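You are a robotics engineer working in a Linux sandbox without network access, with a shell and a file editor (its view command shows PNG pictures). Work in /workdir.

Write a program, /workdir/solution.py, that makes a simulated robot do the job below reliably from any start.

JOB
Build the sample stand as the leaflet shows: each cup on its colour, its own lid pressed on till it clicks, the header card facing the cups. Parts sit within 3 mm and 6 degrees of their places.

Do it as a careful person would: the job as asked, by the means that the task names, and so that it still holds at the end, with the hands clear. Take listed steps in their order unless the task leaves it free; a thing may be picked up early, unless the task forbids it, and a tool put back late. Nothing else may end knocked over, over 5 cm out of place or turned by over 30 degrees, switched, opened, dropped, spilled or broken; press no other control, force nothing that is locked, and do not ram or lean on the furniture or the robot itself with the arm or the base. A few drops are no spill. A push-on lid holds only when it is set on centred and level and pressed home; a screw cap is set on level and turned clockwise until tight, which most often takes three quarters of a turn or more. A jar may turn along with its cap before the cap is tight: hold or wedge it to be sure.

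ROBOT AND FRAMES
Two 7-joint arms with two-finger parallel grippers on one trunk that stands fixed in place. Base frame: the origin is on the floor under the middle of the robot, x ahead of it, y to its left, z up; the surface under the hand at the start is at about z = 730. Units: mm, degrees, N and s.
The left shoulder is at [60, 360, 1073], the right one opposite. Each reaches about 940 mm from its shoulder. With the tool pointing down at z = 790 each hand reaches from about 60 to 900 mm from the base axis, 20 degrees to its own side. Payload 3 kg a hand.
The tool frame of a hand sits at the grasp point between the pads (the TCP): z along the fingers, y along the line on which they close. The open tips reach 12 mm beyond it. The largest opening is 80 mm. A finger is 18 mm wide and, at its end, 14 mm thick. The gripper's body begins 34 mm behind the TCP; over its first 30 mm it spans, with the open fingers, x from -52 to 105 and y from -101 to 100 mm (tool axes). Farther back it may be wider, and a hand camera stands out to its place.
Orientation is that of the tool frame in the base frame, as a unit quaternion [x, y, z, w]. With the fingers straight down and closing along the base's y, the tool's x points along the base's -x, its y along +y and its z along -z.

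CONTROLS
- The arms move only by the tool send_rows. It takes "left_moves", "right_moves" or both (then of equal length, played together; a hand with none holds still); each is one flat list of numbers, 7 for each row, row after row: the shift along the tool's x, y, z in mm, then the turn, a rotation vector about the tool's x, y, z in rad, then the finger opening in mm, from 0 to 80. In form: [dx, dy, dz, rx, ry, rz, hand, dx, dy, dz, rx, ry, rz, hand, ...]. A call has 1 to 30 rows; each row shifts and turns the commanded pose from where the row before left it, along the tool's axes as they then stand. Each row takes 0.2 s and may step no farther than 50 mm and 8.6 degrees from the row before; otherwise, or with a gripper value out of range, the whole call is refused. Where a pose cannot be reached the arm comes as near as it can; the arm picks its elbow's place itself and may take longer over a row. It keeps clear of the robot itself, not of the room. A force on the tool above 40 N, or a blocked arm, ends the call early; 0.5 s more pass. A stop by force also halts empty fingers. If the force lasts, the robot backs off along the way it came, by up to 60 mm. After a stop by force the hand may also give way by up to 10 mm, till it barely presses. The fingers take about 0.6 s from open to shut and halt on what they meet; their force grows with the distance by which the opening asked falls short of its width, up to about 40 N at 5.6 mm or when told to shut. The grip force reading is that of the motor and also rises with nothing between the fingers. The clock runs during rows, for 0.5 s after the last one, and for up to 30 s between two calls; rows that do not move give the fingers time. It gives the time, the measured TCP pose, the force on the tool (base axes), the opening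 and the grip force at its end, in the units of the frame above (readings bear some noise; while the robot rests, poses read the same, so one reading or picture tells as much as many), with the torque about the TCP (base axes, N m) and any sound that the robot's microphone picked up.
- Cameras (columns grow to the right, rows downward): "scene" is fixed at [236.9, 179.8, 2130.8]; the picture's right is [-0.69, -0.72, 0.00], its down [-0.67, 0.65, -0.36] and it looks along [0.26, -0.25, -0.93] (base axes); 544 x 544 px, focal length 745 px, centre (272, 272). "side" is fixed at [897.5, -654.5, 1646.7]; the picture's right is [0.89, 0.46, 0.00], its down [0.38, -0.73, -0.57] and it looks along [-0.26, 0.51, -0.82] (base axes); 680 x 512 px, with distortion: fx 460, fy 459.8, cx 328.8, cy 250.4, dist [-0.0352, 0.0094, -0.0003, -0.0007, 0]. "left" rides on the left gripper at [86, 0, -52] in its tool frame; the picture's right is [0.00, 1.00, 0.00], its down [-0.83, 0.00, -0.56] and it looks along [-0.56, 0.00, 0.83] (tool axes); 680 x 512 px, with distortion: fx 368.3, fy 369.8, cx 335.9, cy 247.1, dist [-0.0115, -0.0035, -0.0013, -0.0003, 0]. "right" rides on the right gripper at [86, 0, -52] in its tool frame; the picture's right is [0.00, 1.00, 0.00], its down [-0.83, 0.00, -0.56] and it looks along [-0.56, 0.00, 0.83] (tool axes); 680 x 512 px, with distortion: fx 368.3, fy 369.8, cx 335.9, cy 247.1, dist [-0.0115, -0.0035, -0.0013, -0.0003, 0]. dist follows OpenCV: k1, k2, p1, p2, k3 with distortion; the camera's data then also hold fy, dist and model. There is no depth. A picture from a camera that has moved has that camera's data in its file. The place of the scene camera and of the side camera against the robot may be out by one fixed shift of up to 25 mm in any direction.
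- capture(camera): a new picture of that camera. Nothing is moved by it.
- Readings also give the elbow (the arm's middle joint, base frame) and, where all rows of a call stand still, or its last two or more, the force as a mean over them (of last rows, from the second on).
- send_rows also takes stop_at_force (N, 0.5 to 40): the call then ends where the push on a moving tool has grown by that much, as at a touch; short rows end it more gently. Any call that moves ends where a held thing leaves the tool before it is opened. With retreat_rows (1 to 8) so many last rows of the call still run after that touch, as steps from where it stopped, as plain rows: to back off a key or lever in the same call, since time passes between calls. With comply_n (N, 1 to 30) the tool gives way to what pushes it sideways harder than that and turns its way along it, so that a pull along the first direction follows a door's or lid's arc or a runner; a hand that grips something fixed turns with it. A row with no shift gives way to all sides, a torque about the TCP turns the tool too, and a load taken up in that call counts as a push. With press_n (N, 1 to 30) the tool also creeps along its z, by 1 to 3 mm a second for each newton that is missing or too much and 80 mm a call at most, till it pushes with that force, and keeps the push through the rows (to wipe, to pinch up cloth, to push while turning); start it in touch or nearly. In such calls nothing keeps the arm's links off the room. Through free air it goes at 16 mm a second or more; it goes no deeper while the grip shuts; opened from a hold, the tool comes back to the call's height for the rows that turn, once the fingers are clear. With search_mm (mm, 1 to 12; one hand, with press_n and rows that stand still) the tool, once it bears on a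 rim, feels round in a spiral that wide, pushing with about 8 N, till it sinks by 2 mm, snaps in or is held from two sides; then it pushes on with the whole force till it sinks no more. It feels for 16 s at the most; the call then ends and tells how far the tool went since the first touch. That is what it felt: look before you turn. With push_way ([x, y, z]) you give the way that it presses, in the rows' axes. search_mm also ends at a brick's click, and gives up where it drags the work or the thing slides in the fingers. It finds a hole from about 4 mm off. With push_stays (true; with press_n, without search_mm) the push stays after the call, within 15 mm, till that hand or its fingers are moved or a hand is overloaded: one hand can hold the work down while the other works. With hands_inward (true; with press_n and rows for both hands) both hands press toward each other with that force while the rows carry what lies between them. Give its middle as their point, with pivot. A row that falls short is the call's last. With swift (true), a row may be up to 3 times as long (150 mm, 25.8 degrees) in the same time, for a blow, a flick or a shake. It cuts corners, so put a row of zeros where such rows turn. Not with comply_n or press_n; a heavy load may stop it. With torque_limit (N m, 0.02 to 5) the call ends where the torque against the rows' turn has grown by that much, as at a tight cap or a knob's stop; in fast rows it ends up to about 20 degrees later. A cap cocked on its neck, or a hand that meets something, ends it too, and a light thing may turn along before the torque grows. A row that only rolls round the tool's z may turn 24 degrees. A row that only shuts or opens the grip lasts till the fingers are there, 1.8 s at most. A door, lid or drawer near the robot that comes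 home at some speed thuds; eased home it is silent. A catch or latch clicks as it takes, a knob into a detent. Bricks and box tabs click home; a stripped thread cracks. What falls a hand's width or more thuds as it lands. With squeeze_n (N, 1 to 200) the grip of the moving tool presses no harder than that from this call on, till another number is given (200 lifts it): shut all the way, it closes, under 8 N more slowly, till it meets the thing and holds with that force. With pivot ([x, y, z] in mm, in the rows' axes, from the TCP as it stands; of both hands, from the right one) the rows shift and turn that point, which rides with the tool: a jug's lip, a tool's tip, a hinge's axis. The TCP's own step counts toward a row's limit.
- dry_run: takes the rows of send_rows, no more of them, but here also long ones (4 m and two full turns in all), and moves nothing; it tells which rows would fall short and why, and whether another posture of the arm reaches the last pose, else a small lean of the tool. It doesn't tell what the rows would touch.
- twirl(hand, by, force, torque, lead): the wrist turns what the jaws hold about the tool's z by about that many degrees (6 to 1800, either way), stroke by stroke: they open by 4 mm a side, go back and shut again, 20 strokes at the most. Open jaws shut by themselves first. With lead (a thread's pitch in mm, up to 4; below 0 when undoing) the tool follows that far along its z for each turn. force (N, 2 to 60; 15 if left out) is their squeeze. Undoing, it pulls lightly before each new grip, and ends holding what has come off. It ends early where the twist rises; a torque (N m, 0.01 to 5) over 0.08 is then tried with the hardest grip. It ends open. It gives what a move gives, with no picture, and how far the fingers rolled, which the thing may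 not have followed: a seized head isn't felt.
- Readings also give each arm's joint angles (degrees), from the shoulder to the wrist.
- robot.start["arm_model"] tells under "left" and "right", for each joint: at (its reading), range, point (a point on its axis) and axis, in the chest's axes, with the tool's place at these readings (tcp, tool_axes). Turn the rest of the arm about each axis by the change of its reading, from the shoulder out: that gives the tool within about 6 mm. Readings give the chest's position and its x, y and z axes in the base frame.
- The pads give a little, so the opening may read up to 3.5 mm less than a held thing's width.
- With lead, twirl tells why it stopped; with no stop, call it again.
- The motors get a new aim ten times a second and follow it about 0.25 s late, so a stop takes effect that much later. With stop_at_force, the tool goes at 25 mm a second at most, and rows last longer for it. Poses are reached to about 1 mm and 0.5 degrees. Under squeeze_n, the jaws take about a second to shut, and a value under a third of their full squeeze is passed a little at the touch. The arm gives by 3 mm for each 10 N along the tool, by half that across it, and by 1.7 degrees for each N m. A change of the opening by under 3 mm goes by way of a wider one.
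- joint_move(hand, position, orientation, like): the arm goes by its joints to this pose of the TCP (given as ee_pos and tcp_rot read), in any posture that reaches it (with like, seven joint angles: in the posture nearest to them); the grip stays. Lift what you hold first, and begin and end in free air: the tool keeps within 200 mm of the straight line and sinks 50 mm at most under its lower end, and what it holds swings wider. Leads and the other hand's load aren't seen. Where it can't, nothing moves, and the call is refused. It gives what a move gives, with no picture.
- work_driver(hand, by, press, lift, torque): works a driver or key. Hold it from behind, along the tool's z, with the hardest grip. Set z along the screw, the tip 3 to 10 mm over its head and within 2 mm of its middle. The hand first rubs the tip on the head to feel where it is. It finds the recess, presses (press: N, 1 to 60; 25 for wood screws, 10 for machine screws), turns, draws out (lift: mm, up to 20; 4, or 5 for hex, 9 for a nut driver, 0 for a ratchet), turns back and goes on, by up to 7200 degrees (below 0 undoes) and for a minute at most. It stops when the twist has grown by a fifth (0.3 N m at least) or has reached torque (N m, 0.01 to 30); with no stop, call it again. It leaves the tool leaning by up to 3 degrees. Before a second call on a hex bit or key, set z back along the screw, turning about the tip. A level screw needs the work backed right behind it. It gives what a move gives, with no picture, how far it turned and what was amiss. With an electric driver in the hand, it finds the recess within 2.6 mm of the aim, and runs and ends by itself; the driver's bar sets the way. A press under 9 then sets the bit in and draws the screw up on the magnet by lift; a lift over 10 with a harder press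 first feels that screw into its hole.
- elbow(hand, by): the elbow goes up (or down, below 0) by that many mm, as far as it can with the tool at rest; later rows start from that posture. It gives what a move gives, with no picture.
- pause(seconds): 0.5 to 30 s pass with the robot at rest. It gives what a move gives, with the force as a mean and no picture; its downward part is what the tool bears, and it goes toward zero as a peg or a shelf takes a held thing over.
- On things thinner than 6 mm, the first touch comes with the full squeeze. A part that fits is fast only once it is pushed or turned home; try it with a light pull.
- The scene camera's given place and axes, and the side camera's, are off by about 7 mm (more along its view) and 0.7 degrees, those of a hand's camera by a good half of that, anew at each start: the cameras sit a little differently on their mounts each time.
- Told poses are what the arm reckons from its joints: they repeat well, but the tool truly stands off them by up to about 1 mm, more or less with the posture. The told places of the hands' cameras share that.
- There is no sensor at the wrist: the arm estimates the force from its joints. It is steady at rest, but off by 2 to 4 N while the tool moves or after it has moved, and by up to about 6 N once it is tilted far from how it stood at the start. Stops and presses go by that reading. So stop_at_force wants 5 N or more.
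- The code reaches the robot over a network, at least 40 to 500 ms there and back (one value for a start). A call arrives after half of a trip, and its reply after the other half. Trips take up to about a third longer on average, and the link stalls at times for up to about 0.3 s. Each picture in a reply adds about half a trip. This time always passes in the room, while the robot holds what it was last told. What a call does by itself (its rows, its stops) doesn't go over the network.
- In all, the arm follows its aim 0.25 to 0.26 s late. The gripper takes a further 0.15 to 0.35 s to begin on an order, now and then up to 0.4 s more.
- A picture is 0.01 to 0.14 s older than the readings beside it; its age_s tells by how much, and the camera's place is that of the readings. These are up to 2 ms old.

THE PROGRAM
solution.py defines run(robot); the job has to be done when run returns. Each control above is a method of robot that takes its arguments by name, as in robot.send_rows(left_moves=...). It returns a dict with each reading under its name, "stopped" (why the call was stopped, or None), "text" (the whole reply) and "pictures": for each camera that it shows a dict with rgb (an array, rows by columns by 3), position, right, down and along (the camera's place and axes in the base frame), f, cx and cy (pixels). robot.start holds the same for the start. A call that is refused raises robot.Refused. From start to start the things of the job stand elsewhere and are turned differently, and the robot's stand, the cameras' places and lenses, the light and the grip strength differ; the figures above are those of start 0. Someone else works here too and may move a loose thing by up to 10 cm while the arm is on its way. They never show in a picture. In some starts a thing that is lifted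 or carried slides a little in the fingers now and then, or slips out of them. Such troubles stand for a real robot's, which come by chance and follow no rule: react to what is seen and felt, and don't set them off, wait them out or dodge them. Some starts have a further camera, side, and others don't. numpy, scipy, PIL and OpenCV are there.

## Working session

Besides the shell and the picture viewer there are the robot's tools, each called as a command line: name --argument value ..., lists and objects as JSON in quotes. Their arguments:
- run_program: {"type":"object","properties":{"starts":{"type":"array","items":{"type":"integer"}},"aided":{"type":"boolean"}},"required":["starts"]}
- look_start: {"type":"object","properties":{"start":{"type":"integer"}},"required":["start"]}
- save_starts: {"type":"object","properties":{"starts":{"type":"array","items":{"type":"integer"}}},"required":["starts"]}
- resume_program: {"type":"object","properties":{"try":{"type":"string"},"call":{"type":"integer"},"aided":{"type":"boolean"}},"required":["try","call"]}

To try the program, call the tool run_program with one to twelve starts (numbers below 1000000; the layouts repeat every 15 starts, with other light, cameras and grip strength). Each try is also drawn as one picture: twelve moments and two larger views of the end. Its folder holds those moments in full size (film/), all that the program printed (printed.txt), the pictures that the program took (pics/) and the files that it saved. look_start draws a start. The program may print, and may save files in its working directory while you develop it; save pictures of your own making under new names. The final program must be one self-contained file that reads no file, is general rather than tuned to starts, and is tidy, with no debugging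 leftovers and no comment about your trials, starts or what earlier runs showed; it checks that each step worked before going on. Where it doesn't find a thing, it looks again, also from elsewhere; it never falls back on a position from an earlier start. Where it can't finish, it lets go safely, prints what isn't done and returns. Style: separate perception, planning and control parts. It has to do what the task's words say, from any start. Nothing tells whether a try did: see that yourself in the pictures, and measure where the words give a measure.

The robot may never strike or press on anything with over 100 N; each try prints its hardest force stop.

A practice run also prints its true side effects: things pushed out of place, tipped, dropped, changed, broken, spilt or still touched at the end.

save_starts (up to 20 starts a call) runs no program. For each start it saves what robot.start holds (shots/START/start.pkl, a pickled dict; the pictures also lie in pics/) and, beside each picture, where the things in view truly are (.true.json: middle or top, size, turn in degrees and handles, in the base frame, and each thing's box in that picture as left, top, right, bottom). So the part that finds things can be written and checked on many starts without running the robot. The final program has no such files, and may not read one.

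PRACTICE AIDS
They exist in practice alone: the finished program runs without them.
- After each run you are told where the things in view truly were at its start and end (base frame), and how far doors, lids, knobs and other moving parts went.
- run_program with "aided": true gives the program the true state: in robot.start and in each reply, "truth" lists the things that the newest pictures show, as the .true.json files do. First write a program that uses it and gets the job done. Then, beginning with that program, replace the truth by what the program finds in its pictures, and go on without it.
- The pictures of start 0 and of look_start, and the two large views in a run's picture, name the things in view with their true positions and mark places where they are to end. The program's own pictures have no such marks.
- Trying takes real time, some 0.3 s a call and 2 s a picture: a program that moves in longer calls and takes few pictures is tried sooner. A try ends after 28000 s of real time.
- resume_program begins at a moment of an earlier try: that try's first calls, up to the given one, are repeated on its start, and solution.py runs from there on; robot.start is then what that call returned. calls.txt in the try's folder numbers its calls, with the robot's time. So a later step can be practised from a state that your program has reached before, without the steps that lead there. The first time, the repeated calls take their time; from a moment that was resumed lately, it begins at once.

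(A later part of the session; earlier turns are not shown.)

```bash
cd /workdir; cat src/e_plan.py
```

```text
# ======================================================================================
# Planning: grips, reach, clearance and routes
# ======================================================================================

SIDES = {'left': 1, 'right': -1}
DOWN = turn('y', 180)
ARM_LENGTH, WRIST_BEHIND, WRIST_OFFSET = 719.0, 207.0, 88.0
ROLL_MIDDLE, ROLL_RANGE = -45.0, 166.0
FINGER_TIP, FINGER_HALF = 12.0, 9.0
PEG_RUN_UP = PEG_HALF + 26
CLEARANCES = {'upright': 25, 'shelf': 15, 'peg': 15, 'cup': 20, 'lid': 15, 'card': 12}


def shoulder(side):
    return np.array([60.0, 360.0 * SIDES[side], 1073.0])


def wrist(side, tool):
    """Where the wrist joint is for one or many poses of the tool, and the way from the tool's axis to it."""
    axis = tool[..., :3, 2]
    behind = tool[..., :3, 3] - WRIST_BEHIND * axis
    way = shoulder(side) - behind
    way -= (way * axis).sum(-1, keepdims=True) * axis
    return behind + WRIST_OFFSET * way, way


def reach_margin(side, tool):
    return ARM_LENGTH - np.linalg.norm(wrist(side, tool)[0] - shoulder(side), axis=-1)


def roll(side, tool):
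    """The last joint's turn from the middle of its range, counted about the vertical."""
    way = wrist(side, tool)[1]
    x, y = ((way * tool[..., :3, axis]).sum(-1) for axis in (0, 1))
    return wrap(np.degrees(np.arctan2(y, x)) - SIDES[side] * ROLL_MIDDLE)


def heading(side, tool, near):
    """The tool's yaw, unwrapped the way the wrist has to turn if its roll is near a given one."""
    x, y, _ = tool[:3, 3] - shoulder(side)
    return np.degrees(np.arctan2(y, x)) + near + wrap(roll(side, tool) - near)


def lean_and_yaw(tool):
    """The smallest turn (a rotation vector) from straight down to the tool's axis, and the yaw that remains."""
    axis = np.cross(tool[:3, 2], [0, 0, 1])
    lean = axis / max(np.linalg.norm(axis), 1e-9) * (180 - tilt_of(tool))
    return lean, yaw_of(twist([0, 0, 0, *-lean]) @ tool @ DOWN)


class Course:
    """The way between two poses of a tool, with the wrist turning the way in which it is free. Its steps
    are place, lean and yaw; with steady, the lean is that of the load, which then does not tip on the way."""

    def __init__(self, side, start, goal, start_roll=None, steady=False):
        start_roll = roll(side, start) if start_roll is None else start_roll
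        winding = heading(side, goal, roll(side, goal)) - heading(side, start, start_roll)
        self.side, self.ends = side, np.array([start, goal])
        self.slant = twist([0, 0, 0, *lean_and_yaw(goal)[0] @ goal[:3, :3] * steady])
        (first_lean, first_yaw), (last_lean, last_yaw) = map(lean_and_yaw, self.ends @ inverse(self.slant))
        self.first = np.array([*start[:3, 3], *first_lean, first_yaw])
        self.last = np.array([*goal[:3, 3], *last_lean, first_yaw + winding + wrap(last_yaw - first_yaw - winding)])

    def pose(self, step):
        return twist(step[:6]) @ turn('z', step[6]) @ DOWN @ self.slant

    def strain(self, tools):
        """How much nearer than the ends these poses come to the limits of the arm."""
        reach, spin = min(20, *reach_margin(self.side, self.ends)), max(135, *np.abs(roll(self.side, self.ends)))
        return np.maximum(reach - reach_margin(self.side, tools), 0) + np.maximum(np.abs(roll(self.side, tools)) - spin, 0)


def route(side, start, goal, height, start_roll=None):
    """Poses up to a height, straight across and down."""
    course = Course(side, *(shift(z=max(0.0, height - pose[2, 3])) @ pose for pose in (start, goal)), start_roll)
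    count = int(np.linalg.norm((course.last - course.first) * [1, 1, 1, 3, 3, 3, 3]) / 120) + 2
    return [course.pose(step) for step in np.linspace(course.first, course.last, count)] + [goal]


def cheapest_path(tolls, start, goal):
    """The cells of a grid along which the sum of the tolls is least."""
    index = np.arange(tolls.size).reshape(tolls.shape)
    ring_of = np.pad(index, 1, constant_values=-1)
    links = []
    for step in itertools.product((0, 1), (-1, 0, 1), (-1, 0, 1)):
        beside = np.roll(ring_of, np.negative(step), (0, 1, 2))[1:-1, 1:-1, 1:-1]
        links.append((index[beside >= 0], beside[beside >= 0], np.full(np.sum(beside >= 0), np.linalg.norm(step))))
    here, there, lengths = map(np.concatenate, zip(*links))
    graph = sparse.csr_matrix((lengths * (tolls.flat[here] + tolls.flat[there]), (here, there)), (tolls.size,) * 2)
    before = sparse.csgraph.dijkstra(graph, indices=index[start], return_predecessors=True)[1]
    path = [index[goal]]
    while before[path[-1]] >= 0:
        path.append(before[path[-1]])
    return np.transpose(np.unravel_index(path[::-1], tolls.shape))


class Relief:
    """The height of what stands on each small square of the table, a little widened."""

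    CELL, STEP = 4.0, 16.0

    def __init__(self, things, surroundings):
        self.origin = surroundings.origin
        heights = np.kron(np.minimum(surroundings.heights, 400), np.ones((2, 2)))
        for shape, pose in known(things):
            for body, _ in shape.solids:
                corners = apply(pose, body.corners) - self.origin
                outline = cv2.convexHull((corners[:, 1::-1] / self.CELL).round().astype(np.int32))
                heights = np.maximum(heights, cv2.fillConvexPoly(np.zeros_like(heights), outline, corners[:, 2].max()))
        self.heights = ndimage.grey_dilation(heights, size=5).astype(np.float32)

    def lowest(self, tool, places, points, clearances):
        """For each place, the least height of a tool so turned at which its points have their clearances."""
        offsets, stride = points @ tool[:3, :3].T, [self.heights.shape[1], 1]
        cells, steps = ((xy / self.CELL).round().astype(int) @ stride for xy in (places - self.origin[:2], offsets[:, :2]))
        needed = self.heights.take(cells[:, None] + steps, mode='clip') + np.float32(clearances - offsets[:, 2])
        return self.origin[2] + needed.max(1)

    def low_route(self, course, points, clearances):
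        """Poses between the ends of a course, low over bare table where there is a way, else over the things."""
        xs, ys = np.arange(336, 930, self.STEP), np.arange(-544, 550, self.STEP)
        places = lattice(xs, ys, [0])[:, :2]
        steps = np.linspace(course.first, course.last, int(np.linalg.norm((course.last - course.first)[3:]) / 15) + 2)
        tolls = np.zeros((len(steps), len(xs), len(ys)))
        for step, layer in zip(steps, tolls):
            tools = np.tile(course.pose(step), (len(places), 1, 1))
            tools[:, :2, 3], tools[:, 2, 3] = places, self.lowest(tools[0], places, points, clearances)
            layer.flat = 1 + (tools[:, 2, 3] - tools[:, 2, 3].min()) / 6 + 2 * course.strain(tools)
        start, goal = ((index % len(steps), np.abs(xs - steps[index, 0]).argmin(), np.abs(ys - steps[index, 1]).argmin())
                       for index in (0, -1))
        cells = cheapest_path(tolls + ndimage.gaussian_filter(tolls, (0, 1, 1)), start, goal)
        path = steps[cells[:, 0]]
        path[1:-1, :2] = places[0] + self.STEP * cells[1:-1, 1:]
        path[1:-1] = (path[:-2] + path[1:-1] + path[2:]) / 3
        poses = [course.pose(step) for step in path]
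        needed = np.array([self.lowest(pose, pose[None, :2, 3], points, clearances)[0] for pose in poses])
        apart = np.abs(np.subtract.outer(*[np.arange(len(poses))] * 2))
        heights = (needed - 1.5 * self.STEP * np.maximum(apart - 1, 0)).max(1)
        return [shift(z=height - pose[2, 3]) @ pose for pose, height in zip(poses, heights)]


def sledge_path(start, goal):
    """Poses by which the card drags its holder along: it can only turn it, and push it at right angles."""
    x, y, _ = (goal - start)[:3, 3]
    length, first = np.hypot(x, y), yaw_of(start)
    square = first + wrap(np.degrees(np.arctan2(y, x)) + 90 - first, 180)
    last = square + wrap(yaw_of(goal) - square)
    keys = np.array([[0, first], [0, square], [1, square], [1, last]])
    path = []
    for before, after in zip(keys, keys[1:]):
        count = int(np.max(np.abs(after - before) * [length / 15, 1 / 8])) + 1
        for share, yaw in np.linspace(before, after, count + 1)[1:]:
            path.append(flat(*(start[:3, 3] + share * np.array([x, y, 0])), yaw))
    return path


def surface(xs, ys, zs, step):
    """Points on the surface of a box."""
    points = lattice(*(np.linspace(lo, hi, int(np.ceil(abs(hi - lo) / step)) + 1) for lo, hi in (xs, ys, zs)))
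    return points[((points == points.min(0)) | (points == points.max(0))).any(1)]


HAND_BOXES = (((span(24), span(101), (-46, -34)), 12), ((span(31), span(101), (-100, -56)), 15),
              (((-52, -25), span(17), (-80, -40)), 14), (((68, 105), span(14), (-75, -35)), 14),
              ((span(50), span(101), (-145, -115)), 30))
HAND_POINTS = np.vstack([*(surface(*box, step) for box, step in HAND_BOXES), lattice((42, 55), [0], (-58, -72)),
                         *(ring(52, z, 16) for z in range(-250, -99, 25))])
SLEDGE_POINTS = np.vstack([surface(span(80), span(2.5), (0, 30), 10), surface(span(40), span(25), (-2, 15), 10)])
BALL = np.vstack([ring(np.cos(a), np.sin(a), 12) for a in np.radians([-75, -45, -15, 15])])


def finger_points(opening):
    tip = surface(span(FINGER_HALF), (0, 14), (-5, FINGER_TIP), 4.7)
    shank = np.vstack([surface(span(10), (y - 10, y), (z, z), 5) for y, z in ((17, -10), (20, -15), (23.5, -20), (27, -26))])
    finger = np.r_[tip, shank] + [0, opening / 2, 0]
    return np.r_[finger, finger * [1, -1, 1]]


@dataclass
class Grip:
    """The tool's pose in a part's frame. A rough grip serves only to bring the part nearer.
    With a run-up, the part goes into its place along its y from so far away."""
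    tool: np.ndarray
    width: float
    cost: float = 0.0
    rough: bool = False
    run_up: float = 0.0


def both_ways(*values):
    return [0] + [sign * value for value in values for sign in (1, -1)]


def from_above(x, y, floor, yaw, lean=0.0):
    """A tool pose over a point with the fingertips down to a floor, leaning about the closing axis."""
    sin, cos = np.sin(np.radians(lean)), np.cos(np.radians(lean))
    return flat(x, y, floor + FINGER_TIP * cos + FINGER_HALF * abs(sin), yaw) @ DOWN @ turn('y', lean)


def grips(thing):
    """The ways to hold a part, leaving out those that its symmetries give."""
    if thing.kind == 'upright':
        return [Grip(flat(0, 0, height, yaw) @ DOWN @ turn('y', lean), width, cost + abs(lean) / 6)
                for yaw, height, width, cost in ((90, 43, 17.6, 0), (0, 44, 21.7, 1.5)) for lean in both_ways(10, 20)]
    if thing.kind == 'shelf':
        return [Grip(from_above(x, 0, 0.7, yaw + half), width, cost)
                for x, yaw, width, cost in ((-4, 0, 57.8, 0), (21.7, 90, 25.5, 6)) for half in (0, 180)]
    if thing.kind == 'peg':
        found = [Grip(from_above(0, -21.5, 0.7, yaw), PEG_SIDE, cost, run_up=PEG_RUN_UP) for yaw, cost in ((-90, 0), (90, 2))]
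        for lean in both_ways(10, 20, 28, 34, 39, 44):
            found += [Grip(from_above(0, y, 0.7, 90, lean), PEG_SIDE, abs(lean) / 8 + abs(y) / 15, True) for y in both_ways(12, 23)]
            found.append(Grip(from_above(0, 0, 0.7, 0, lean), 2 * PEG_HALF, abs(lean) / 8 + 3, True))
        return found
    if thing.kind == 'cup':
        height = max(SHELF_TOP - BASE_TOP + FINGER_TIP + 2.5, CUP_HEIGHT[thing.colour] - 4)
        return [Grip(flat(0, 0, height + abs(lean) / 8) @ DOWN @ turn('y', lean), 2 * CUP_RADIUS[thing.colour],
                     abs(lean) / 5, abs(lean) > 10) for lean in both_ways(8, 18)]
    if thing.kind == 'lid':
        return [Grip(from_above(0, 0, 0.7, 0, lean), 2 * LID_RADIUS[thing.colour], abs(lean) / 5, lean != 0)
                for lean in both_ways(8, 15, 24)]
    found = [Grip(flat(x, 0, CARD_HEIGHT - depth, yaw) @ DOWN @ turn('y', lean), 5.0, cost + abs(x) / 30 + abs(lean) / 8)
             for depth, cost in ((21, 0), (10, 4)) for x in both_ways(44, 65)
             for yaw in (0, 180) for lean in both_ways(15, 30)]
    return [grip for grip in found if fits_hand(thing, grip.tool)]


def fits_hand(thing, tool):
    """Whether the hand's body keeps off the part that it holds."""
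    points = apply(inverse(tool), thing.shape.points)
    return all(Convex.box(*box).distance(points).min() > 4 for box, _ in HAND_BOXES)


def symmetries(thing):
    return [turn('z', yaw) for yaw in range(0, 360, thing.shape.period or 15)]


@dataclass
class Pick:
    """How a hand takes a part: it comes down to a pose, and shuts there or at a second one."""
    side: str
    grip: Grip
    tool: np.ndarray
    opening: float
    cost: float
    second: np.ndarray = None


@dataclass
class Plan:
    """A pick, the poses through which the part then goes, and the parts that have to make way first."""
    thing: Thing
    pick: Pick
    path: list
    cost: float
    obstacles: list = ()

    @property
    def target(self):
        return self.path[-1]


class Planner:
    """Chooses arm, grip and wrist turn so that a part can be taken and set down without touching anything."""

    def __init__(self, things, surroundings, level, failures):
        self.things, self.surroundings, self.level, self.failures = things, surroundings, level, failures

    def room(self, points, ignore=()):
        """How far the points are from the parts and the surroundings."""
        least = self.surroundings.distance(points).min()
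        for thing in self.things:
            if thing.pose is not None and thing not in ignore:
                near = points[np.linalg.norm(points - thing.middle, axis=1) < thing.radius + 25]
                if len(near):
                    least = min(least, thing.shape.distance(apply(inverse(thing.pose), near)).min())
        return min(least, 25.0)

    def clearance(self, side, tool, opening, thing, ignore=()):
        """The least room round the hand while it comes straight down to a pose at which it holds the thing."""
        rise = lattice([0], [0], (0, 14, 28, 45, 70))[:, None]
        joint = wrist(side, tool)[0]
        forearm = (shoulder(side) + [0, 0, 150] - joint) / 730
        body = np.vstack([apply(tool, HAND_POINTS), *(joint + 62 * BALL + length * forearm for length in (0, 60, 120))])
        fingers = apply(tool, finger_points(opening))
        return min(self.room((fingers + rise).reshape(-1, 3), [thing, *ignore]),
                   self.room((body + rise[::2]).reshape(-1, 3), [thing, *ignore]) - 4, body[:, 2].min() - self.level - 4)

    def cost(self, side, tool, opening, thing, ignore=()):
        """How awkward a pose is; infinite where it can't be taken. With the tool leaning far, the elbow's
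        swing widens the wrist's range."""
        margin, spare = reach_margin(side, tool), ROLL_RANGE - abs(roll(side, tool))
        if margin < (0 if spare > -6 else 10) or (spare < 10 and tilt_of(tool) > 155):
            return np.inf
        room = self.clearance(side, tool, opening, thing, ignore)
        if room < 1.0:
            return np.inf
        return (max(0, 35 - margin) ** 2 / 300 + max(0, 42 - spare) ** 2 / 250 + max(0, 16 - room) ** 2 / 30
                + max(0, -SIDES[side] * tool[1, 3]) / 200)

    def placing_cost(self, side, pose, grip, thing, ignore):
        return max(self.cost(side, pose @ shift(y=-back) @ grip.tool, grip.width + 8, thing, ignore)
                   for back in {0, grip.run_up / 2, grip.run_up})

    def picks(self, thing, side, grip, ignore=()):
        """The ways to take the part with this grip. Fingers that come askew turn a peg or an upright
        straight as they shut."""
        skews = [0]
        if thing.kind in ('peg', 'upright') and (grip.width < 20 or grip.rough):
            skews = both_ways(9, 18, 27, 36) if grip.width < 20 else both_ways(5, 10)
        found = []
        for symmetry in symmetries(thing):
            tool, ways = thing.pose @ symmetry @ grip.tool, []
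            for skew, (play, extra) in itertools.product(skews, ((14, 0), (6, 2))):
                cost = grip.cost + abs(skew) / 6 + extra
                if cost < min((way.cost for way in ways), default=np.inf):
                    angle, centre = np.radians(abs(skew)), shift(*tool[:3, 3])
                    opening = min(80, grip.width / np.cos(angle) + 2 * FINGER_HALF * np.tan(angle) + play)
                    askew = centre @ turn('z', skew) @ inverse(centre) @ tool
                    ways.append(Pick(side, grip, askew, opening, cost + self.cost(side, askew, opening, thing, ignore)))
            if thing.kind == 'card':
                ways += self.tipping_picks(thing, side, grip)
            for way in ways:
                way.cost += 6 * sum(max(gap(way.tool, tool)) < 8 for tool in self.failures)
            found.append(min(ways, key=lambda way: way.cost))
        return [way for way in found if np.isfinite(way.cost)]

    def tipping_picks(self, card, side, grip):
        """A hand that leans outward reaches farther; it then tips card and holder toward itself."""
        toward = np.sign(apply(inverse(card.pose), shoulder(side))[1])
        edge, top = shift(0, toward * HOLDER_HALF, -CARD_SEAT), shift(*grip.tool[:3, 3])
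        found = []
        for angle in range(3, 22, 3):
            tool = card.pose @ top @ turn('x', -toward * 1.5 * angle) @ inverse(top) @ grip.tool
            second = card.pose @ edge @ turn('x', -toward * angle) @ inverse(edge) @ grip.tool
            opening = 17 + 0.6 * angle
            cost = max(self.cost(side, pose, opening, card) for pose in (tool, second))
            found.append(Pick(side, grip, tool, opening, grip.cost + 1 + angle / 3 + cost, second))
        return found

    def plans(self, thing, targets, ignore=(), rough=False):
        """The plans that bring a part to one of the (pose, cost) targets, the cheapest first."""
        found = []
        for grip in sorted(grips(thing), key=lambda grip: grip.cost):
            if (grip.rough and not rough) or grip.cost > min((plan.cost for plan in found), default=np.inf) + 1:
                continue
            for side in SIDES:
                picks = self.picks(thing, side, grip)
                places = self.placings(side, grip, thing, targets, ignore) if picks else []
                pairs = [Plan(thing, pick, [pose], pick.cost + cost
                              + abs(roll(side, pick.tool) - roll(side, pose @ grip.tool)) / 300)
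                         for pick in picks for cost, pose in places]
                found += sorted(pairs, key=lambda plan: plan.cost)[:3]
        return sorted(found, key=lambda plan: plan.cost)

    def viewpoints(self, point, sides):
        """Hands and their poses from which the cameras see a point from four sides, near by."""
        views = []
        for side, yaw in itertools.product(sides, range(0, 360, 15)):
            tool = flat(*point[:2], self.level + 165, yaw) @ shift(-25) @ DOWN
            if np.isfinite(cost := self.cost(side, tool, 80, None)):
                views.append((cost, yaw, side, tool))
        chosen = []
        for view in sorted(views, key=lambda view: view[0]):
            if all(abs(wrap(view[1] - other[1])) > 70 for other in chosen):
                chosen.append(view)
        return sorted(((side, tool) for _, _, side, tool in chosen), key=lambda view: (view[0], roll(*view)))

    def placings(self, side, grip, thing, targets, ignore=()):
        """The (cost, pose) pairs of those (pose, cost) targets at which a hand can let go of a part."""
        places = [(extra + self.placing_cost(side, pose, grip, thing, ignore), pose) for pose, extra in targets]
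        return sorted((place for place in places if np.isfinite(place[0])), key=lambda place: place[0])

    def carrying_route(self, side, start, start_roll, goal, thing, held):
        """Poses by which a hand brings its load to a goal, keeping it low, so that it can't fall far."""
        corners = thing.shape.corners()
        load = apply(held, surface(*zip(corners.min(0), corners.max(0)), 12) if thing.shape.period else corners)
        points = np.vstack([load, finger_points(30), HAND_POINTS])
        clearances = np.where(np.arange(len(points)) < len(load), CLEARANCES[thing.kind], 12.0)
        return Relief(self.things, self.surroundings).low_route(Course(side, start, goal, start_roll, True), points, clearances)

    def free_spots(self, thing):
        """Places on the table with room round the part that both arms reach, the roomiest first."""
        spots = lattice(range(380, 740, 24), range(-288, 289, 24), [self.level + 8])
        room = self.surroundings.distance(spots)
        for other in self.things:
            if other is not thing and other.pose is not None:
                height = other.middle[2] - self.level
                room = np.minimum(room, other.shape.distance(apply(inverse(other.pose), spots + [0, 0, height - 8])) - height / 2)
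        margins = np.array([min(reach_margin(side, shift(*spot) @ DOWN) for side in SIDES) for spot in spots])
        merit = np.minimum(room, thing.radius + 55) + np.minimum(margins, 40)
        order = [i for i in np.argsort(-merit) if room[i] > thing.radius + 8 and margins[i] > 5]
        kept = []
        for spot in spots[order]:
            if all(np.linalg.norm(spot - other) > 60 for other in kept):
                kept.append(spot)
        return [shift(x, y, self.level) for x, y, _ in kept]

    def best_picks(self, thing, ignore=()):
        """The few easiest ways to take a part at all."""
        found = []
        for grip in sorted(grips(thing), key=lambda grip: grip.cost):
            if grip.cost < min((pick.cost for pick in found), default=np.inf) + 1:
                found += [pick for side in SIDES for pick in self.picks(thing, side, grip, ignore)]
        return sorted(found, key=lambda pick: pick.cost)[:4]

    def relays(self, thing, targets, ignore=()):
        """Plans that set the part down where a second plan can take it to its target."""
        here = thing.pose
        for spot in self.free_spots(thing)[:6] if self.best_picks(thing) else ():
            stops = []
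            for yaw in range(0, thing.shape.period or 1, 45):
                thing.pose = spot @ turn('z', yaw)
                onward = self.plans(thing, targets, ignore)
                if onward:
                    stops += [(thing.pose @ symmetry, onward[0].cost) for symmetry in symmetries(thing)]
            thing.pose = here
            found = self.plans(thing, stops, rough=True) if stops else []
            if found:
                return found
        return []

    def asides(self, thing, path):
        """Plans that set a part down away from a path."""
        spots = [spot for spot in self.free_spots(thing) if min(gap(spot, pose)[0] for pose in path) > 130]
        return self.plans(thing, [(spot @ symmetry, 0) for spot in spots[:3] for symmetry in symmetries(thing)], rough=True)

    def unblockings(self, thing, targets, ignore, loose):
        """Plans that set aside a loose part which keeps the hands from this one or from its targets."""
        places = [thing.pose, *(pose for pose, _ in targets[:4])]
        for other in sorted(loose, key=lambda other: min(gap(other.pose, pose)[0] for pose in places))[:4]:
            here, other.pose = other.pose, None
            helps = self.plans(thing, targets, ignore) or self.relays(thing, targets, ignore)
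            other.pose = here
            if helps and (found := self.asides(other, places)):
                return found
        return []

    def drags(self, card, holder, goals):
        """Plans that drag the card in its holder to one of the (pose, cost) goals."""
        lids = [t for t in self.things if t.kind == 'lid' and t.pose is not None and t.seat is None]
        least = min(8, self.room(apply(card.pose, SLEDGE_POINTS), [card, holder, *lids]) - 1)
        courses = []
        for goal, cost in goals:
            path = sledge_path(card.pose, goal)
            swept = np.vstack([apply(pose, SLEDGE_POINTS) for pose in path])
            if self.room(swept, [card, holder, *lids]) > least:
                obstacles = [lid for lid in lids if lid.shape.distance(apply(inverse(lid.pose), swept)).min() < 10]
                courses.append((cost + len(path) / 6 + 3 * len(obstacles), path, obstacles))
        picks = [pick for grip in grips(card) if grip.cost < 3 for side in SIDES
                 for pick in self.picks(card, side, grip) if pick.second is None]
        found = []
        for cost, path, obstacles in sorted(courses, key=lambda course: course[0]):
            for pick in picks:
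                worst = max(self.cost(pick.side, pose @ pick.grip.tool, pick.opening, card) for pose in path[::-3])
                if np.isfinite(worst):
                    found.append(Plan(card, pick, path, cost + pick.cost + worst, obstacles))
            if len(found) > 8:
                break
        return sorted(found, key=lambda plan: plan.cost)

    def clearings(self, thing, card, holder):
        """Plans that drag the card out of the way to a part."""
        picks = self.best_picks(thing, [card, holder])
        here, goals = card.pose, []
        for distance, bearing, yaw in itertools.product(range(50, 251, 40), range(0, 360, 30), range(-90, 91, 30)):
            goal = here @ turn('z', bearing) @ shift(distance) @ turn('z', yaw - bearing)
            if picks and goal[0, 3] < here[0, 3] + 20:
                card.pose = goal
                goals.append((goal, min(self.cost(p.side, p.tool, p.opening, thing, [holder]) for p in picks)))
        card.pose = here
        return self.drags(card, holder, [(goal, cost) for goal, cost in goals if np.isfinite(cost)])
```

```bash
cd /workdir; cat src/b_parts.py src/d_detect.py
```

```text
# ======================================================================================
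# The kit: each part's shape in its own frame, with z up from its underside
# ======================================================================================

COLOURS = ('yellow', 'green', 'red', 'blue', 'black')
DOT_X = dict(zip(COLOURS, (-132.15, -74.05, -11.25, 55.3, 124.6)))
DOT_RADIUS = dict(zip(COLOURS, (18.9, 20.7, 22.8, 23.4, 23.9)))
HOLE_RADIUS = dict(zip(COLOURS, (18.1, 19.9, 22.0, 22.7, 23.3)))
CUP_HEIGHT = dict(zip(COLOURS, (42.0, 47.0, 50.0, 56.0, 64.0)))
CUP_RADIUS = dict(zip(COLOURS, (20.4, 22.7, 25.0, 26.4, 28.0)))
CUP_FOOT = dict(zip(COLOURS, (15.0, 16.85, 18.7, 19.5, 20.1)))
LID_RADIUS = dict(zip(COLOURS, (21.9, 24.2, 26.7, 27.9, 29.5)))
LID_HEIGHT, LID_SKIRT, LID_OVERLAP = 13.9, 5.2, 4.0
BASE_TOP, ROW_Y, MORTISE_X, MORTISE_FLOOR = 21.9, -6.95, 175.95, 10.2
SLOT_Y, SLOT_FLOOR = 34.1, 10.0
SHOULDER, UPRIGHT_HEIGHT, CROSS_HOLE_Z = 27.6, 54.7, 42.1
SHELF_THICKNESS = 8.8
SHELF_TOP = MORTISE_FLOOR + SHOULDER + SHELF_THICKNESS
PEG_SIDE, PEG_HALF = 8.8, 27.9
CARD_HEIGHT, CARD_BAND, CARD_SEAT = 114.5, 57.0, 6.1
HOLDER_HALF, HOLDER_TOP = 25.0, 21.0


def span(half, middle=0.0):
    return middle - half, middle + half


def base_shape():
    shape = Shape(4.0)
    pockets = [(span(9.5, x), span(24.5, ROW_Y), MORTISE_FLOOR) for x in span(MORTISE_X)]
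    pockets.append((span(80.85), span(2.95, SLOT_Y), SLOT_FLOOR))
    shape.outline(span(197.85), span(46.85), (BASE_TOP,))
    for colour in COLOURS:
        shape.circle(DOT_X[colour], ROW_Y, BASE_TOP, DOT_RADIUS[colour])
        shape.paint(colour, ring(DOT_RADIUS[colour] - 5, BASE_TOP, 8, DOT_X[colour], ROW_Y))
        if colour != 'black':
            shape.mark(colour, (DOT_X[colour], ROW_Y, BASE_TOP), np.pi * DOT_RADIUS[colour] ** 2)
    shape.paint('wood', lattice(range(-180, 181, 30), (-39, 25, 42), [BASE_TOP]))
    shape.spacing = 2.0
    for xs, ys, _ in pockets:
        shape.outline(xs, ys, (BASE_TOP,))
    shape.solid(Convex.box(span(197.85), span(46.85), (0, BASE_TOP)),
                *(Convex.box(xs, ys, (floor, BASE_TOP + 3)) for xs, ys, floor in pockets))
    return shape


def shelf_shape():
    shape = Shape(3.0)
    faces, through = (0, SHELF_THICKNESS), (-3, SHELF_THICKNESS + 3)
    shape.outline(span(194.85), span(28.9), faces)
    hollows = []
    for x in span(MORTISE_X):
        shape.outline(span(10.0, x), span(11.5), faces)
        hollows.append(Convex.box(span(10.0, x), span(11.5), through))
    for colour in COLOURS:
        for z in faces:
            shape.circle(DOT_X[colour], 0, z, HOLE_RADIUS[colour], 40)
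        hollows.append(Convex.cone(DOT_X[colour], 0, through, [HOLE_RADIUS[colour]] * 2, outer=True))
        shape.mark('shaded mat', (DOT_X[colour], 0, SHELF_THICKNESS / 2), 0.9 * np.pi * HOLE_RADIUS[colour] ** 2)
    shape.solid(Convex.box(span(194.85), span(28.9), faces), *hollows)
    webs = [-157, -104, -44, 22, 90, 157]
    shape.paint('shelf', lattice(webs, (-24, -12, 0, 12, 24), [SHELF_THICKNESS]))
    shape.paint('shelf', lattice(span(184), span(21), [SHELF_THICKNESS]))
    shape.paint('shelf', np.vstack([ring(HOLE_RADIUS[c] - 6, 6, 6, DOT_X[c]) for c in COLOURS]), False)
    shape.paint('shelf', np.r_[lattice(webs, span(37), [0]), lattice(span(205), (-15, 0, 15), [0])], False)
    return shape


def upright_shape():
    shape = Shape(1.8, 180)
    thick, foot, tenon = 8.8, 23.75, 10.85
    profile = [(-foot, 0), (foot, 0), (foot, SHOULDER), (tenon, SHOULDER), (tenon, UPRIGHT_HEIGHT),
               (-tenon, UPRIGHT_HEIGHT), (-tenon, SHOULDER), (-foot, SHOULDER)]
    for a, b in zip(profile, profile[1:] + profile[:1]):
        shape.line((-thick, *a), (thick, *a))
        for x in span(thick):
            shape.line((x, *a), (x, *b))
    for y in span(tenon):
        shape.outline(span(5.3), (y,), span(5.25, CROSS_HOLE_Z))
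    shape.solid(Convex.box(span(thick), span(foot), (0, SHOULDER)))
    shape.solid(Convex.box(span(thick), span(tenon), (0, UPRIGHT_HEIGHT)),
                Convex.box(span(5.3), span(tenon + 3), span(5.25, CROSS_HOLE_Z)))
    shape.paint('wood', lattice(span(6.5), (-21, -15, 15, 21), [SHOULDER]))
    shape.paint('wood', lattice(span(6.5), (-8, 0, 8), [UPRIGHT_HEIGHT]))
    shape.paint('wood', np.r_[lattice(span(thick), (-20, 0, 20), [5]), lattice(span(6), span(foot), [5])])
    shape.paint('table', np.r_[lattice(span(15), (-20, 0, 20), [0]), lattice(span(6), span(30), [0])])
    shape.mark('wood', (0, 0, 25), 1700)
    return shape


def peg_shape():
    shape = Shape(1.3, 180)
    half, nose, straight = PEG_SIDE / 2, 3.2, PEG_HALF - 3.1
    for x, z in itertools.product((-1, 1), repeat=2):
        shape.line((x * half, -straight, half + z * half), (x * half, straight, half + z * half))
        for y in (-1, 1):
            shape.line((x * half, y * straight, half + z * half), (x * nose, y * PEG_HALF, half + z * nose))
    for y in span(PEG_HALF):
        shape.outline(span(nose), (y,), span(nose, half))
    shape.solid(Convex.box(span(half), span(straight), (0, PEG_SIDE)))
    shape.solid(Convex.box(span(nose), span(PEG_HALF), span(nose, half)))
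    shape.paint('peg', lattice(span(2), range(-24, 25, 6), [PEG_SIDE]))
    shape.paint('table', np.r_[lattice(span(11), (-24, -12, 0, 12, 24), [0]), lattice(span(2), span(34), [0])])
    shape.mark('peg', (0, 0, half), 620)
    return shape


def cup_wall(colour, z):
    """The radius of a cup's wall at a height."""
    return np.interp(z, (0, CUP_HEIGHT[colour] - 2.5), (CUP_FOOT[colour], CUP_RADIUS[colour] - 1.4))


def cup_shape(colour):
    shape = Shape(2.5, 0)
    height, radius = CUP_HEIGHT[colour], CUP_RADIUS[colour]
    for z in (0, 0.355 * height, 0.662 * height):
        shape.circle(0, 0, z, cup_wall(colour, z), 40)
    shape.tube(height - 0.9, radius - 0.95, 0.95)
    shape.cone((0, height - 2.5), (CUP_FOOT[colour], cup_wall(colour, height)))
    shape.paint('paper', np.r_[ring(radius - 3.5, height, 16), ring(radius / 2, height, 6)])
    shape.paint('ink' if colour == 'black' else colour, ring(cup_wall(colour, 0.18 * height), 0.18 * height, 24))
    shape.paint('table', ring(radius + 8, 0, 16))
    shape.mark('paper', (0, 0, height - 2), np.pi * radius ** 2)
    return shape


def lid_shape(colour):
    shape = Shape(2.5, 0)
    radius = LID_RADIUS[colour]
    neck, crown = radius - 3.45, radius - 4.15
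    for z, r in ((0, radius), (LID_SKIRT, radius), (LID_SKIRT, neck), (LID_HEIGHT, crown)):
        shape.circle(0, 0, z, r, 56)
    shape.cone((0, LID_SKIRT), (radius, radius))
    shape.cone((LID_SKIRT, LID_HEIGHT), (neck, crown))
    shape.paint(colour, np.r_[ring(crown - 1.5, LID_HEIGHT, 16), ring(crown / 2, LID_HEIGHT, 6)])
    shape.paint('table', ring(radius + 6, 0, 16))
    shape.mark(colour, (0, 0, LID_HEIGHT / 2), np.pi * radius ** 2)
    return shape


def card_shape():
    """The header card; its print faces -y."""
    shape = Shape(3.0, stand=CARD_SEAT)
    shape.slack = 2.0
    size = span(79.7), span(2.5), (0, CARD_HEIGHT)
    shape.outline(*size)
    shape.line((-79.7, -2.5, CARD_BAND), (79.7, -2.5, CARD_BAND))
    shape.solid(Convex.box(*size))
    shape.paint('teal', lattice(range(-75, 76, 25), [-2.5], (CARD_BAND + 4, CARD_HEIGHT - 4)))
    shape.paint('pale', lattice(range(-75, 76, 25), [-2.5], (CARD_BAND - 5, 34)))
    shape.paint('teal', lattice(span(87), [-2.5], (65, 85, 105)), False)
    shape.paint('wood', lattice((-34, -17, 0, 17, 34), (-15, -8), [HOLDER_TOP - CARD_SEAT]))
    shape.mark('teal', (0, -2.5, (CARD_BAND + CARD_HEIGHT) / 2), 11000)
    shape.mark('wood', (0, -14, 10), 3000)
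    return shape


def holder_shape():
    """The wooden foot in which the card stands at first."""
    shape = Shape(2.5)
    blocks = [(span(HOLDER_HALF), (0, CARD_SEAT))] + [((y * 3.0, y * 19.0), (CARD_SEAT, HOLDER_TOP)) for y in (-1, 1)]
    for ys, zs in blocks:
        shape.outline(span(39.9), ys, zs)
        shape.solid(Convex.box(span(39.9), ys, zs))
    return shape


def finger_shape(opening):
    """The two fingers in the tool frame, with the edges that the hand's own camera sees."""
    shape = Shape(1.0)
    front, tip, heel = 9.6, 9.4, -4.8
    for side in (-1, 1):
        face, inner, back, outer = (side * (opening / 2 + y) for y in (-0.5, 2.5, 8.85, 13.6))
        shape.line((front, inner, tip), (front, back, tip))
        shape.line((front, back, tip - 1), (front, back, heel))
        shape.line((front, outer, tip - 2), (front, outer, heel))
        shape.line((-front, inner, heel), (-front, back, heel))
        shape.line((-front, back, heel), (front, back, heel))
        shape.solid(Convex.box(span(9.8), (face, outer + side), (heel - 0.5, 11)))
        shape.solid(Convex.box(span(11), (back - side, side * (opening / 2 + 27)), (-36, heel)))
    return shape


@dataclass(eq=False)
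class Thing:
    """A part with the pose at which it was last seen, or None while that is not known."""
    kind: str
    shape: Shape
    colour: str = ''
    pose: np.ndarray = None
    seat: np.ndarray = None

    def __post_init__(self):
        corners = self.shape.corners()
        self.centre = (corners.min(0) + corners.max(0)) / 2
        self.radius = np.linalg.norm(corners - self.centre, axis=1).max()

    def __str__(self):
        return f'{self.colour} {self.kind}'.strip()

    @property
    def middle(self):
        return apply(self.pose, self.centre)


# ======================================================================================
# Perception: finding the parts
# ======================================================================================

WORK_AREA = np.array([[270, -640], [1000, 640]])
ON_TABLE = (4, 4, FIXED, FIXED, FIXED, 5)
STANDING = (3, 3, 0.4, FIXED, FIXED, 3)
STAND_AT_REST = (1, 1, 0.4, 0.03, 0.03, 0.2)
PLAY = (0.8, 0.8, FIXED, FIXED, FIXED, 0.5)
SEATED = (1.5, 1.5, 0.5, 0.6, 0.6, 1)
IN_HAND = (0.5, 0.3, 3, 0.5, 3, 0.5)
SOFT_IN_HAND = (0.05, 0.3, 3, 0.5, 3, FIXED)


def learn_table_tint(camera, pictures, level):
    """The mat is the commonest colour in the middle of the table."""
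    spots = lattice(range(370, 830, 12), range(-400, 400, 12), [level])
    hues = []
    for picture in pictures:
        pixels, inside = picture.project(spots)
        hues.append(sample(picture.hues, pixels[inside]))
    hues = np.vstack(hues)
    tint = np.median(hues, axis=0)
    for width in (0.12, 0.06, 0.04):
        tint = np.median(hues[np.abs(hues - tint)[:, :2].max(1) < width], axis=0)
    camera.table_tint = tint


def paint_match(picture, shape, poses, blind, occlusion=False):
    """For each pose and each of the shape's patches: the shares of its spots that are seen with the
    right and with a wrong colour."""
    poses = np.asarray(poses)
    right, wrong = [], []
    for tint, spots, wanted in shape.patches:
        if occlusion:
            spots = spots[shape.faces(spots, apply(inverse(poses[0]), picture.eye))]
        pixels, seen = picture.project(spots @ poses[:, :3, :3].transpose(0, 2, 1) + poses[:, None, :3, 3])
        seen &= ~lookup(blind, pixels)
        agrees = (lookup(picture.tints, pixels) & BIT[tint] > 0) == wanted
        right.append((seen & agrees).sum(1) / max(len(spots), 3))
        wrong.append((seen & ~agrees).sum(1) / max(len(spots), 3))
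    return np.transpose(right), np.transpose(wrong)


def paint_score(picture, shape, poses, blind, occlusion=False):
    right, wrong = paint_match(picture, shape, poses, blind, occlusion)
    return (right - wrong).mean(1)


def blobs(picture, tint, blind, level):
    """The middles and areas, on a level plane, of the picture's patches of one tint."""
    mask = ((picture.tints & BIT[tint] > 0) & ~blind).astype(np.uint8)
    mask = cv2.morphologyEx(mask, cv2.MORPH_OPEN, np.ones((3, 3), np.uint8))
    mask = cv2.morphologyEx(mask, cv2.MORPH_CLOSE, np.ones((3, 3), np.uint8))
    for contour in cv2.findContours(mask, cv2.RETR_LIST, cv2.CHAIN_APPROX_SIMPLE)[0]:
        if cv2.contourArea(contour) > 70:
            moments = cv2.moments(cv2.convexHull(picture.on_level(contour, level)[:, :2].astype(np.float32)))
            middle = np.array([moments['m10'], moments['m01']]) / max(moments['m00'], 1.0)
            if np.all((middle > WORK_AREA[0]) & (middle < WORK_AREA[1])):
                yield middle, moments['m00']


def guesses(thing, views, level, count):
    """The poses on the table at which patches of colour suggest the thing, the likeliest first."""
    shape, found = thing.shape, []
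    turns = np.array([turn('z', yaw) for yaw in np.arange(0, max(shape.period, 1), min(15, 350 / thing.radius))])
    for picture, blind in views:
        patches = {}
        for tint, point, area in shape.marks:
            if (tint, point[2]) not in patches:
                patches[tint, point[2]] = list(blobs(picture, tint, blind, level + point[2]))
            for middle, size in patches[tint, point[2]]:
                if 0.35 < size / area < 2.6:
                    poses = shift(*middle, level) @ turns @ shift(*-point[:2])
                    scores = paint_score(picture, shape, poses, blind)
                    found.append((scores.max(), poses[scores.argmax()]))
    rated = []
    for _, pose in sorted(found, key=lambda guess: -guess[0])[:40]:
        rated.append((sum(max(0.0, paint_score(p, shape, [pose], blind)[0]) ** 2 for p, blind in views), pose))
    kept = []
    for _, pose in sorted(rated, key=lambda guess: -guess[0]):
        if all(gap(pose, other)[0] > 18 or (shape.period == 360 and gap(pose, other)[1] > 90) for other in kept):
            kept.append(pose)
    return kept[:count]


def centre_on_paint(thing, pose, views):
    """Moves a pose over the table to where the thing's colours agree best with the pictures."""
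    views = [(p, blind) for p, blind in views if paint_match(p, thing.shape, [pose], blind)[0].mean() > 0.2]
    for step in (4.0, 1.5):
        yaws = np.arange(-2, 3) * min(3 * step, 60 * step / thing.radius) if thing.shape.period else [0]
        moves = sorted(lattice(step * np.arange(-2, 3), step * np.arange(-2, 3), yaws), key=np.linalg.norm)
        poses = [pose @ flat(x, y, 0, yaw) for x, y, yaw in moves]
        scores = np.zeros(len(poses))
        for picture, blind in views:
            scores += np.maximum(paint_score(picture, thing.shape, poses, blind, True), 0) ** 2
        pose = poses[scores.argmax()]
    return pose


def support(thing, pose, picture, blind, others):
    """From 0 to 1: how well a picture bears out this pose, by colours and by edges."""
    right, wrong = (shares[0] for shares in paint_match(picture, thing.shape, [pose], blind, True))
    seen = right + wrong
    outline = Outline(picture, thing.shape, pose, others)
    if seen.mean() < 0.3 or len(outline) < 20:
        return 0.0
    colours = right[seen > 0.2] / seen[seen > 0.2]
    edges = outline.match(pose, 2.5).hit.mean()
    colours = (colours.mean() + np.quantile(colours, thing.shape.doubtful)) / 2
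    return seen.mean() * np.clip((colours - 0.6) / 0.35, 0, 1) * np.clip((edges - 0.35) / 0.5, 0, 1)


def known(things, itself=None):
    return [(t.shape, t.pose) for t in things if t is not itself and t.pose is not None]


def views_of(pictures, others):
    """Each picture with the pixels that the fingers or other things take up."""
    return [(picture, picture.silhouette([(picture.fingers, picture.hand), *others])) for picture in pictures]


def leans(shape, pose):
    return [pose @ turn('x', angle) for angle in np.arange(-4, 5) * shape.slack / 2] if shape.slack else [pose]


def examine(thing, pose, views, others):
    """Fits a rough pose on the table to the nearest views. Returns their support and the pose."""
    views = [(p, blind) for p, blind in views if paint_score(p, thing.shape, [pose], blind, True)[0] > 0.15]
    views = sorted(views, key=lambda view: np.linalg.norm(view[0].eye - pose[:3, 3]))[:4]
    pictures = [picture for picture, _ in views]
    pose = snap(thing.shape, leans(thing.shape, pose), pictures, grid(4.8, 0.8), others)
    pose = refine(thing.shape, pose, pictures, ON_TABLE, others, (3.5, 3, 2.5, 2)).pose
    return sum(support(thing, pose, p, blind, others) for p, blind in views), pose


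def find(thing, pictures, things, level):
    """The pose on the table that the pictures support best, and that support."""
    others = known(things, thing)
    views = views_of(pictures, others)
    poses = [centre_on_paint(thing, pose, views) for pose in guesses(thing, views, level + thing.shape.stand, 4)]
    found = [examine(thing, pose, views, others) for pose in (thing.pose, *poses) if pose is not None]
    return max(found, key=lambda entry: entry[0], default=(0.0, None))


def confirm(thing, pose, pictures, others, spread):
    """Fits a pose that is known to a few mm to close pictures."""
    fits = [refine(thing.shape, start, pictures, spread, others)
            for start in (pose, snap(thing.shape, leans(thing.shape, pose), pictures, grid(2.4, 0.4), others))]
    return max(fits, key=lambda fit: fit.agreement)


def fit_in_hand(shape, held, picture, others, spread):
    """The pose in the tool frame of a shape between the fingers, where it may have slid or swung."""
    hand = picture.hand
    fit = refine(shape, hand @ held, [picture], spread, others, (8, 6, 4, 3, 2, 2), hand)
    if not fit.good(0.65, 0):
        swings = [hand @ turn('y', angle) @ held for angle in sorted(np.arange(-24, 25, 3), key=abs)]
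        slides = np.array([across * hand[:3, 0] - [0, 0, down] for across in np.arange(-6, 6.1, 0.75) for down in np.arange(-4, 30, 0.6)])
        slid = refine(shape, snap(shape, swings, [picture], slides, others), [picture], spread, others, (6, 4, 3, 2, 2), hand)
        if slid.good(fit.agreement + 0.1):
            fit = slid
    return Fit(inverse(hand) @ fit.pose, fit.agreement, fit.points)


class Surroundings:
    """All that stands about besides the parts (leaflet, wall, the neighbours' things), as a height map.
    Space is free where a picture shows the bare table or a part behind it."""

    CELL = 8.0

    def __init__(self, pictures, things, level):
        self.origin = np.array([200.0, -760.0, level])
        count = np.array([112, 190, 42])
        floor = self.origin + self.CELL * lattice(range(count[0]), range(count[1]), [0])
        filled = np.ones((count[2], len(floor)), bool)
        for picture in pictures:
            sight = self._free_sight(picture, things)
            for layer, cells in enumerate(filled):
                open_cells = np.flatnonzero(cells)
                points = floor[open_cells] + [0, 0, layer * self.CELL]
                pixels, inside = picture.project(points)
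                cells[open_cells[inside & (np.linalg.norm(points - picture.eye, axis=1) < lookup(sight, pixels))]] = False
        self.heights = self.CELL * np.cumprod(filled, axis=0).sum(0).reshape(count[:2])
        self._limit_heights()
        solid = self.CELL * np.arange(count[2]) < self.heights[..., None]
        self.room = self.CELL * (ndimage.distance_transform_edt(~solid) - 0.5)

    @staticmethod
    def _free_sight(picture, things):
        """For each pixel, how far its ray is known to meet none of the surroundings."""
        sight = np.where(picture.tints & (BIT['mat'] | BIT['side table']) > 0, 750, 0).astype(np.float32)
        for thing in things:
            if thing.pose is not None:
                behind = 40 if thing.kind == 'card' else thing.radius + 20
                sight[picture.silhouette([(thing.shape, thing.pose)])] = np.linalg.norm(thing.middle - picture.eye) + behind
        sight = cv2.erode(cv2.dilate(sight, np.ones((3, 3))), np.ones((7, 7)))
        _, labels, stats, _ = cv2.connectedComponentsWithStats((sight > 0).astype(np.uint8))
        sight[(stats[labels, cv2.CC_STAT_AREA] < 0.04 * sight.size) | picture.silhouette([(picture.fingers, picture.hand)])] = 0
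        return sight

    def _limit_heights(self):
        """The pictures only bound the heights. Wide things are leaflets that lean back to the wall; the rest is low."""
        free = ndimage.binary_opening(self.heights == 0, np.ones((2, 2)))
        rows = np.arange(len(free))[:, None]
        front = np.maximum.accumulate(np.where(free, rows, -1), axis=0)
        heights = np.where((front >= 0) & ndimage.binary_opening(self.heights > 0, np.ones((2, 2))), self.heights, 0.0)
        wide = ndimage.binary_opening(ndimage.maximum_filter1d(heights > 0, 6, axis=0), np.ones((1, 32))) & (heights > 0)
        ramp = 1.8 * self.CELL * np.cumsum(np.maximum.accumulate(wide, axis=0), axis=0) - 10
        self.heights = np.where(ramp > 0, ramp, np.minimum(heights, 72))
        self.heights[np.flatnonzero(free.sum(1) > 20).max():] = np.inf

    def distance(self, points):
        cells = (points - self.origin) / self.CELL
        return ndimage.map_coordinates(self.room, cells.T, order=1, mode='nearest')
```

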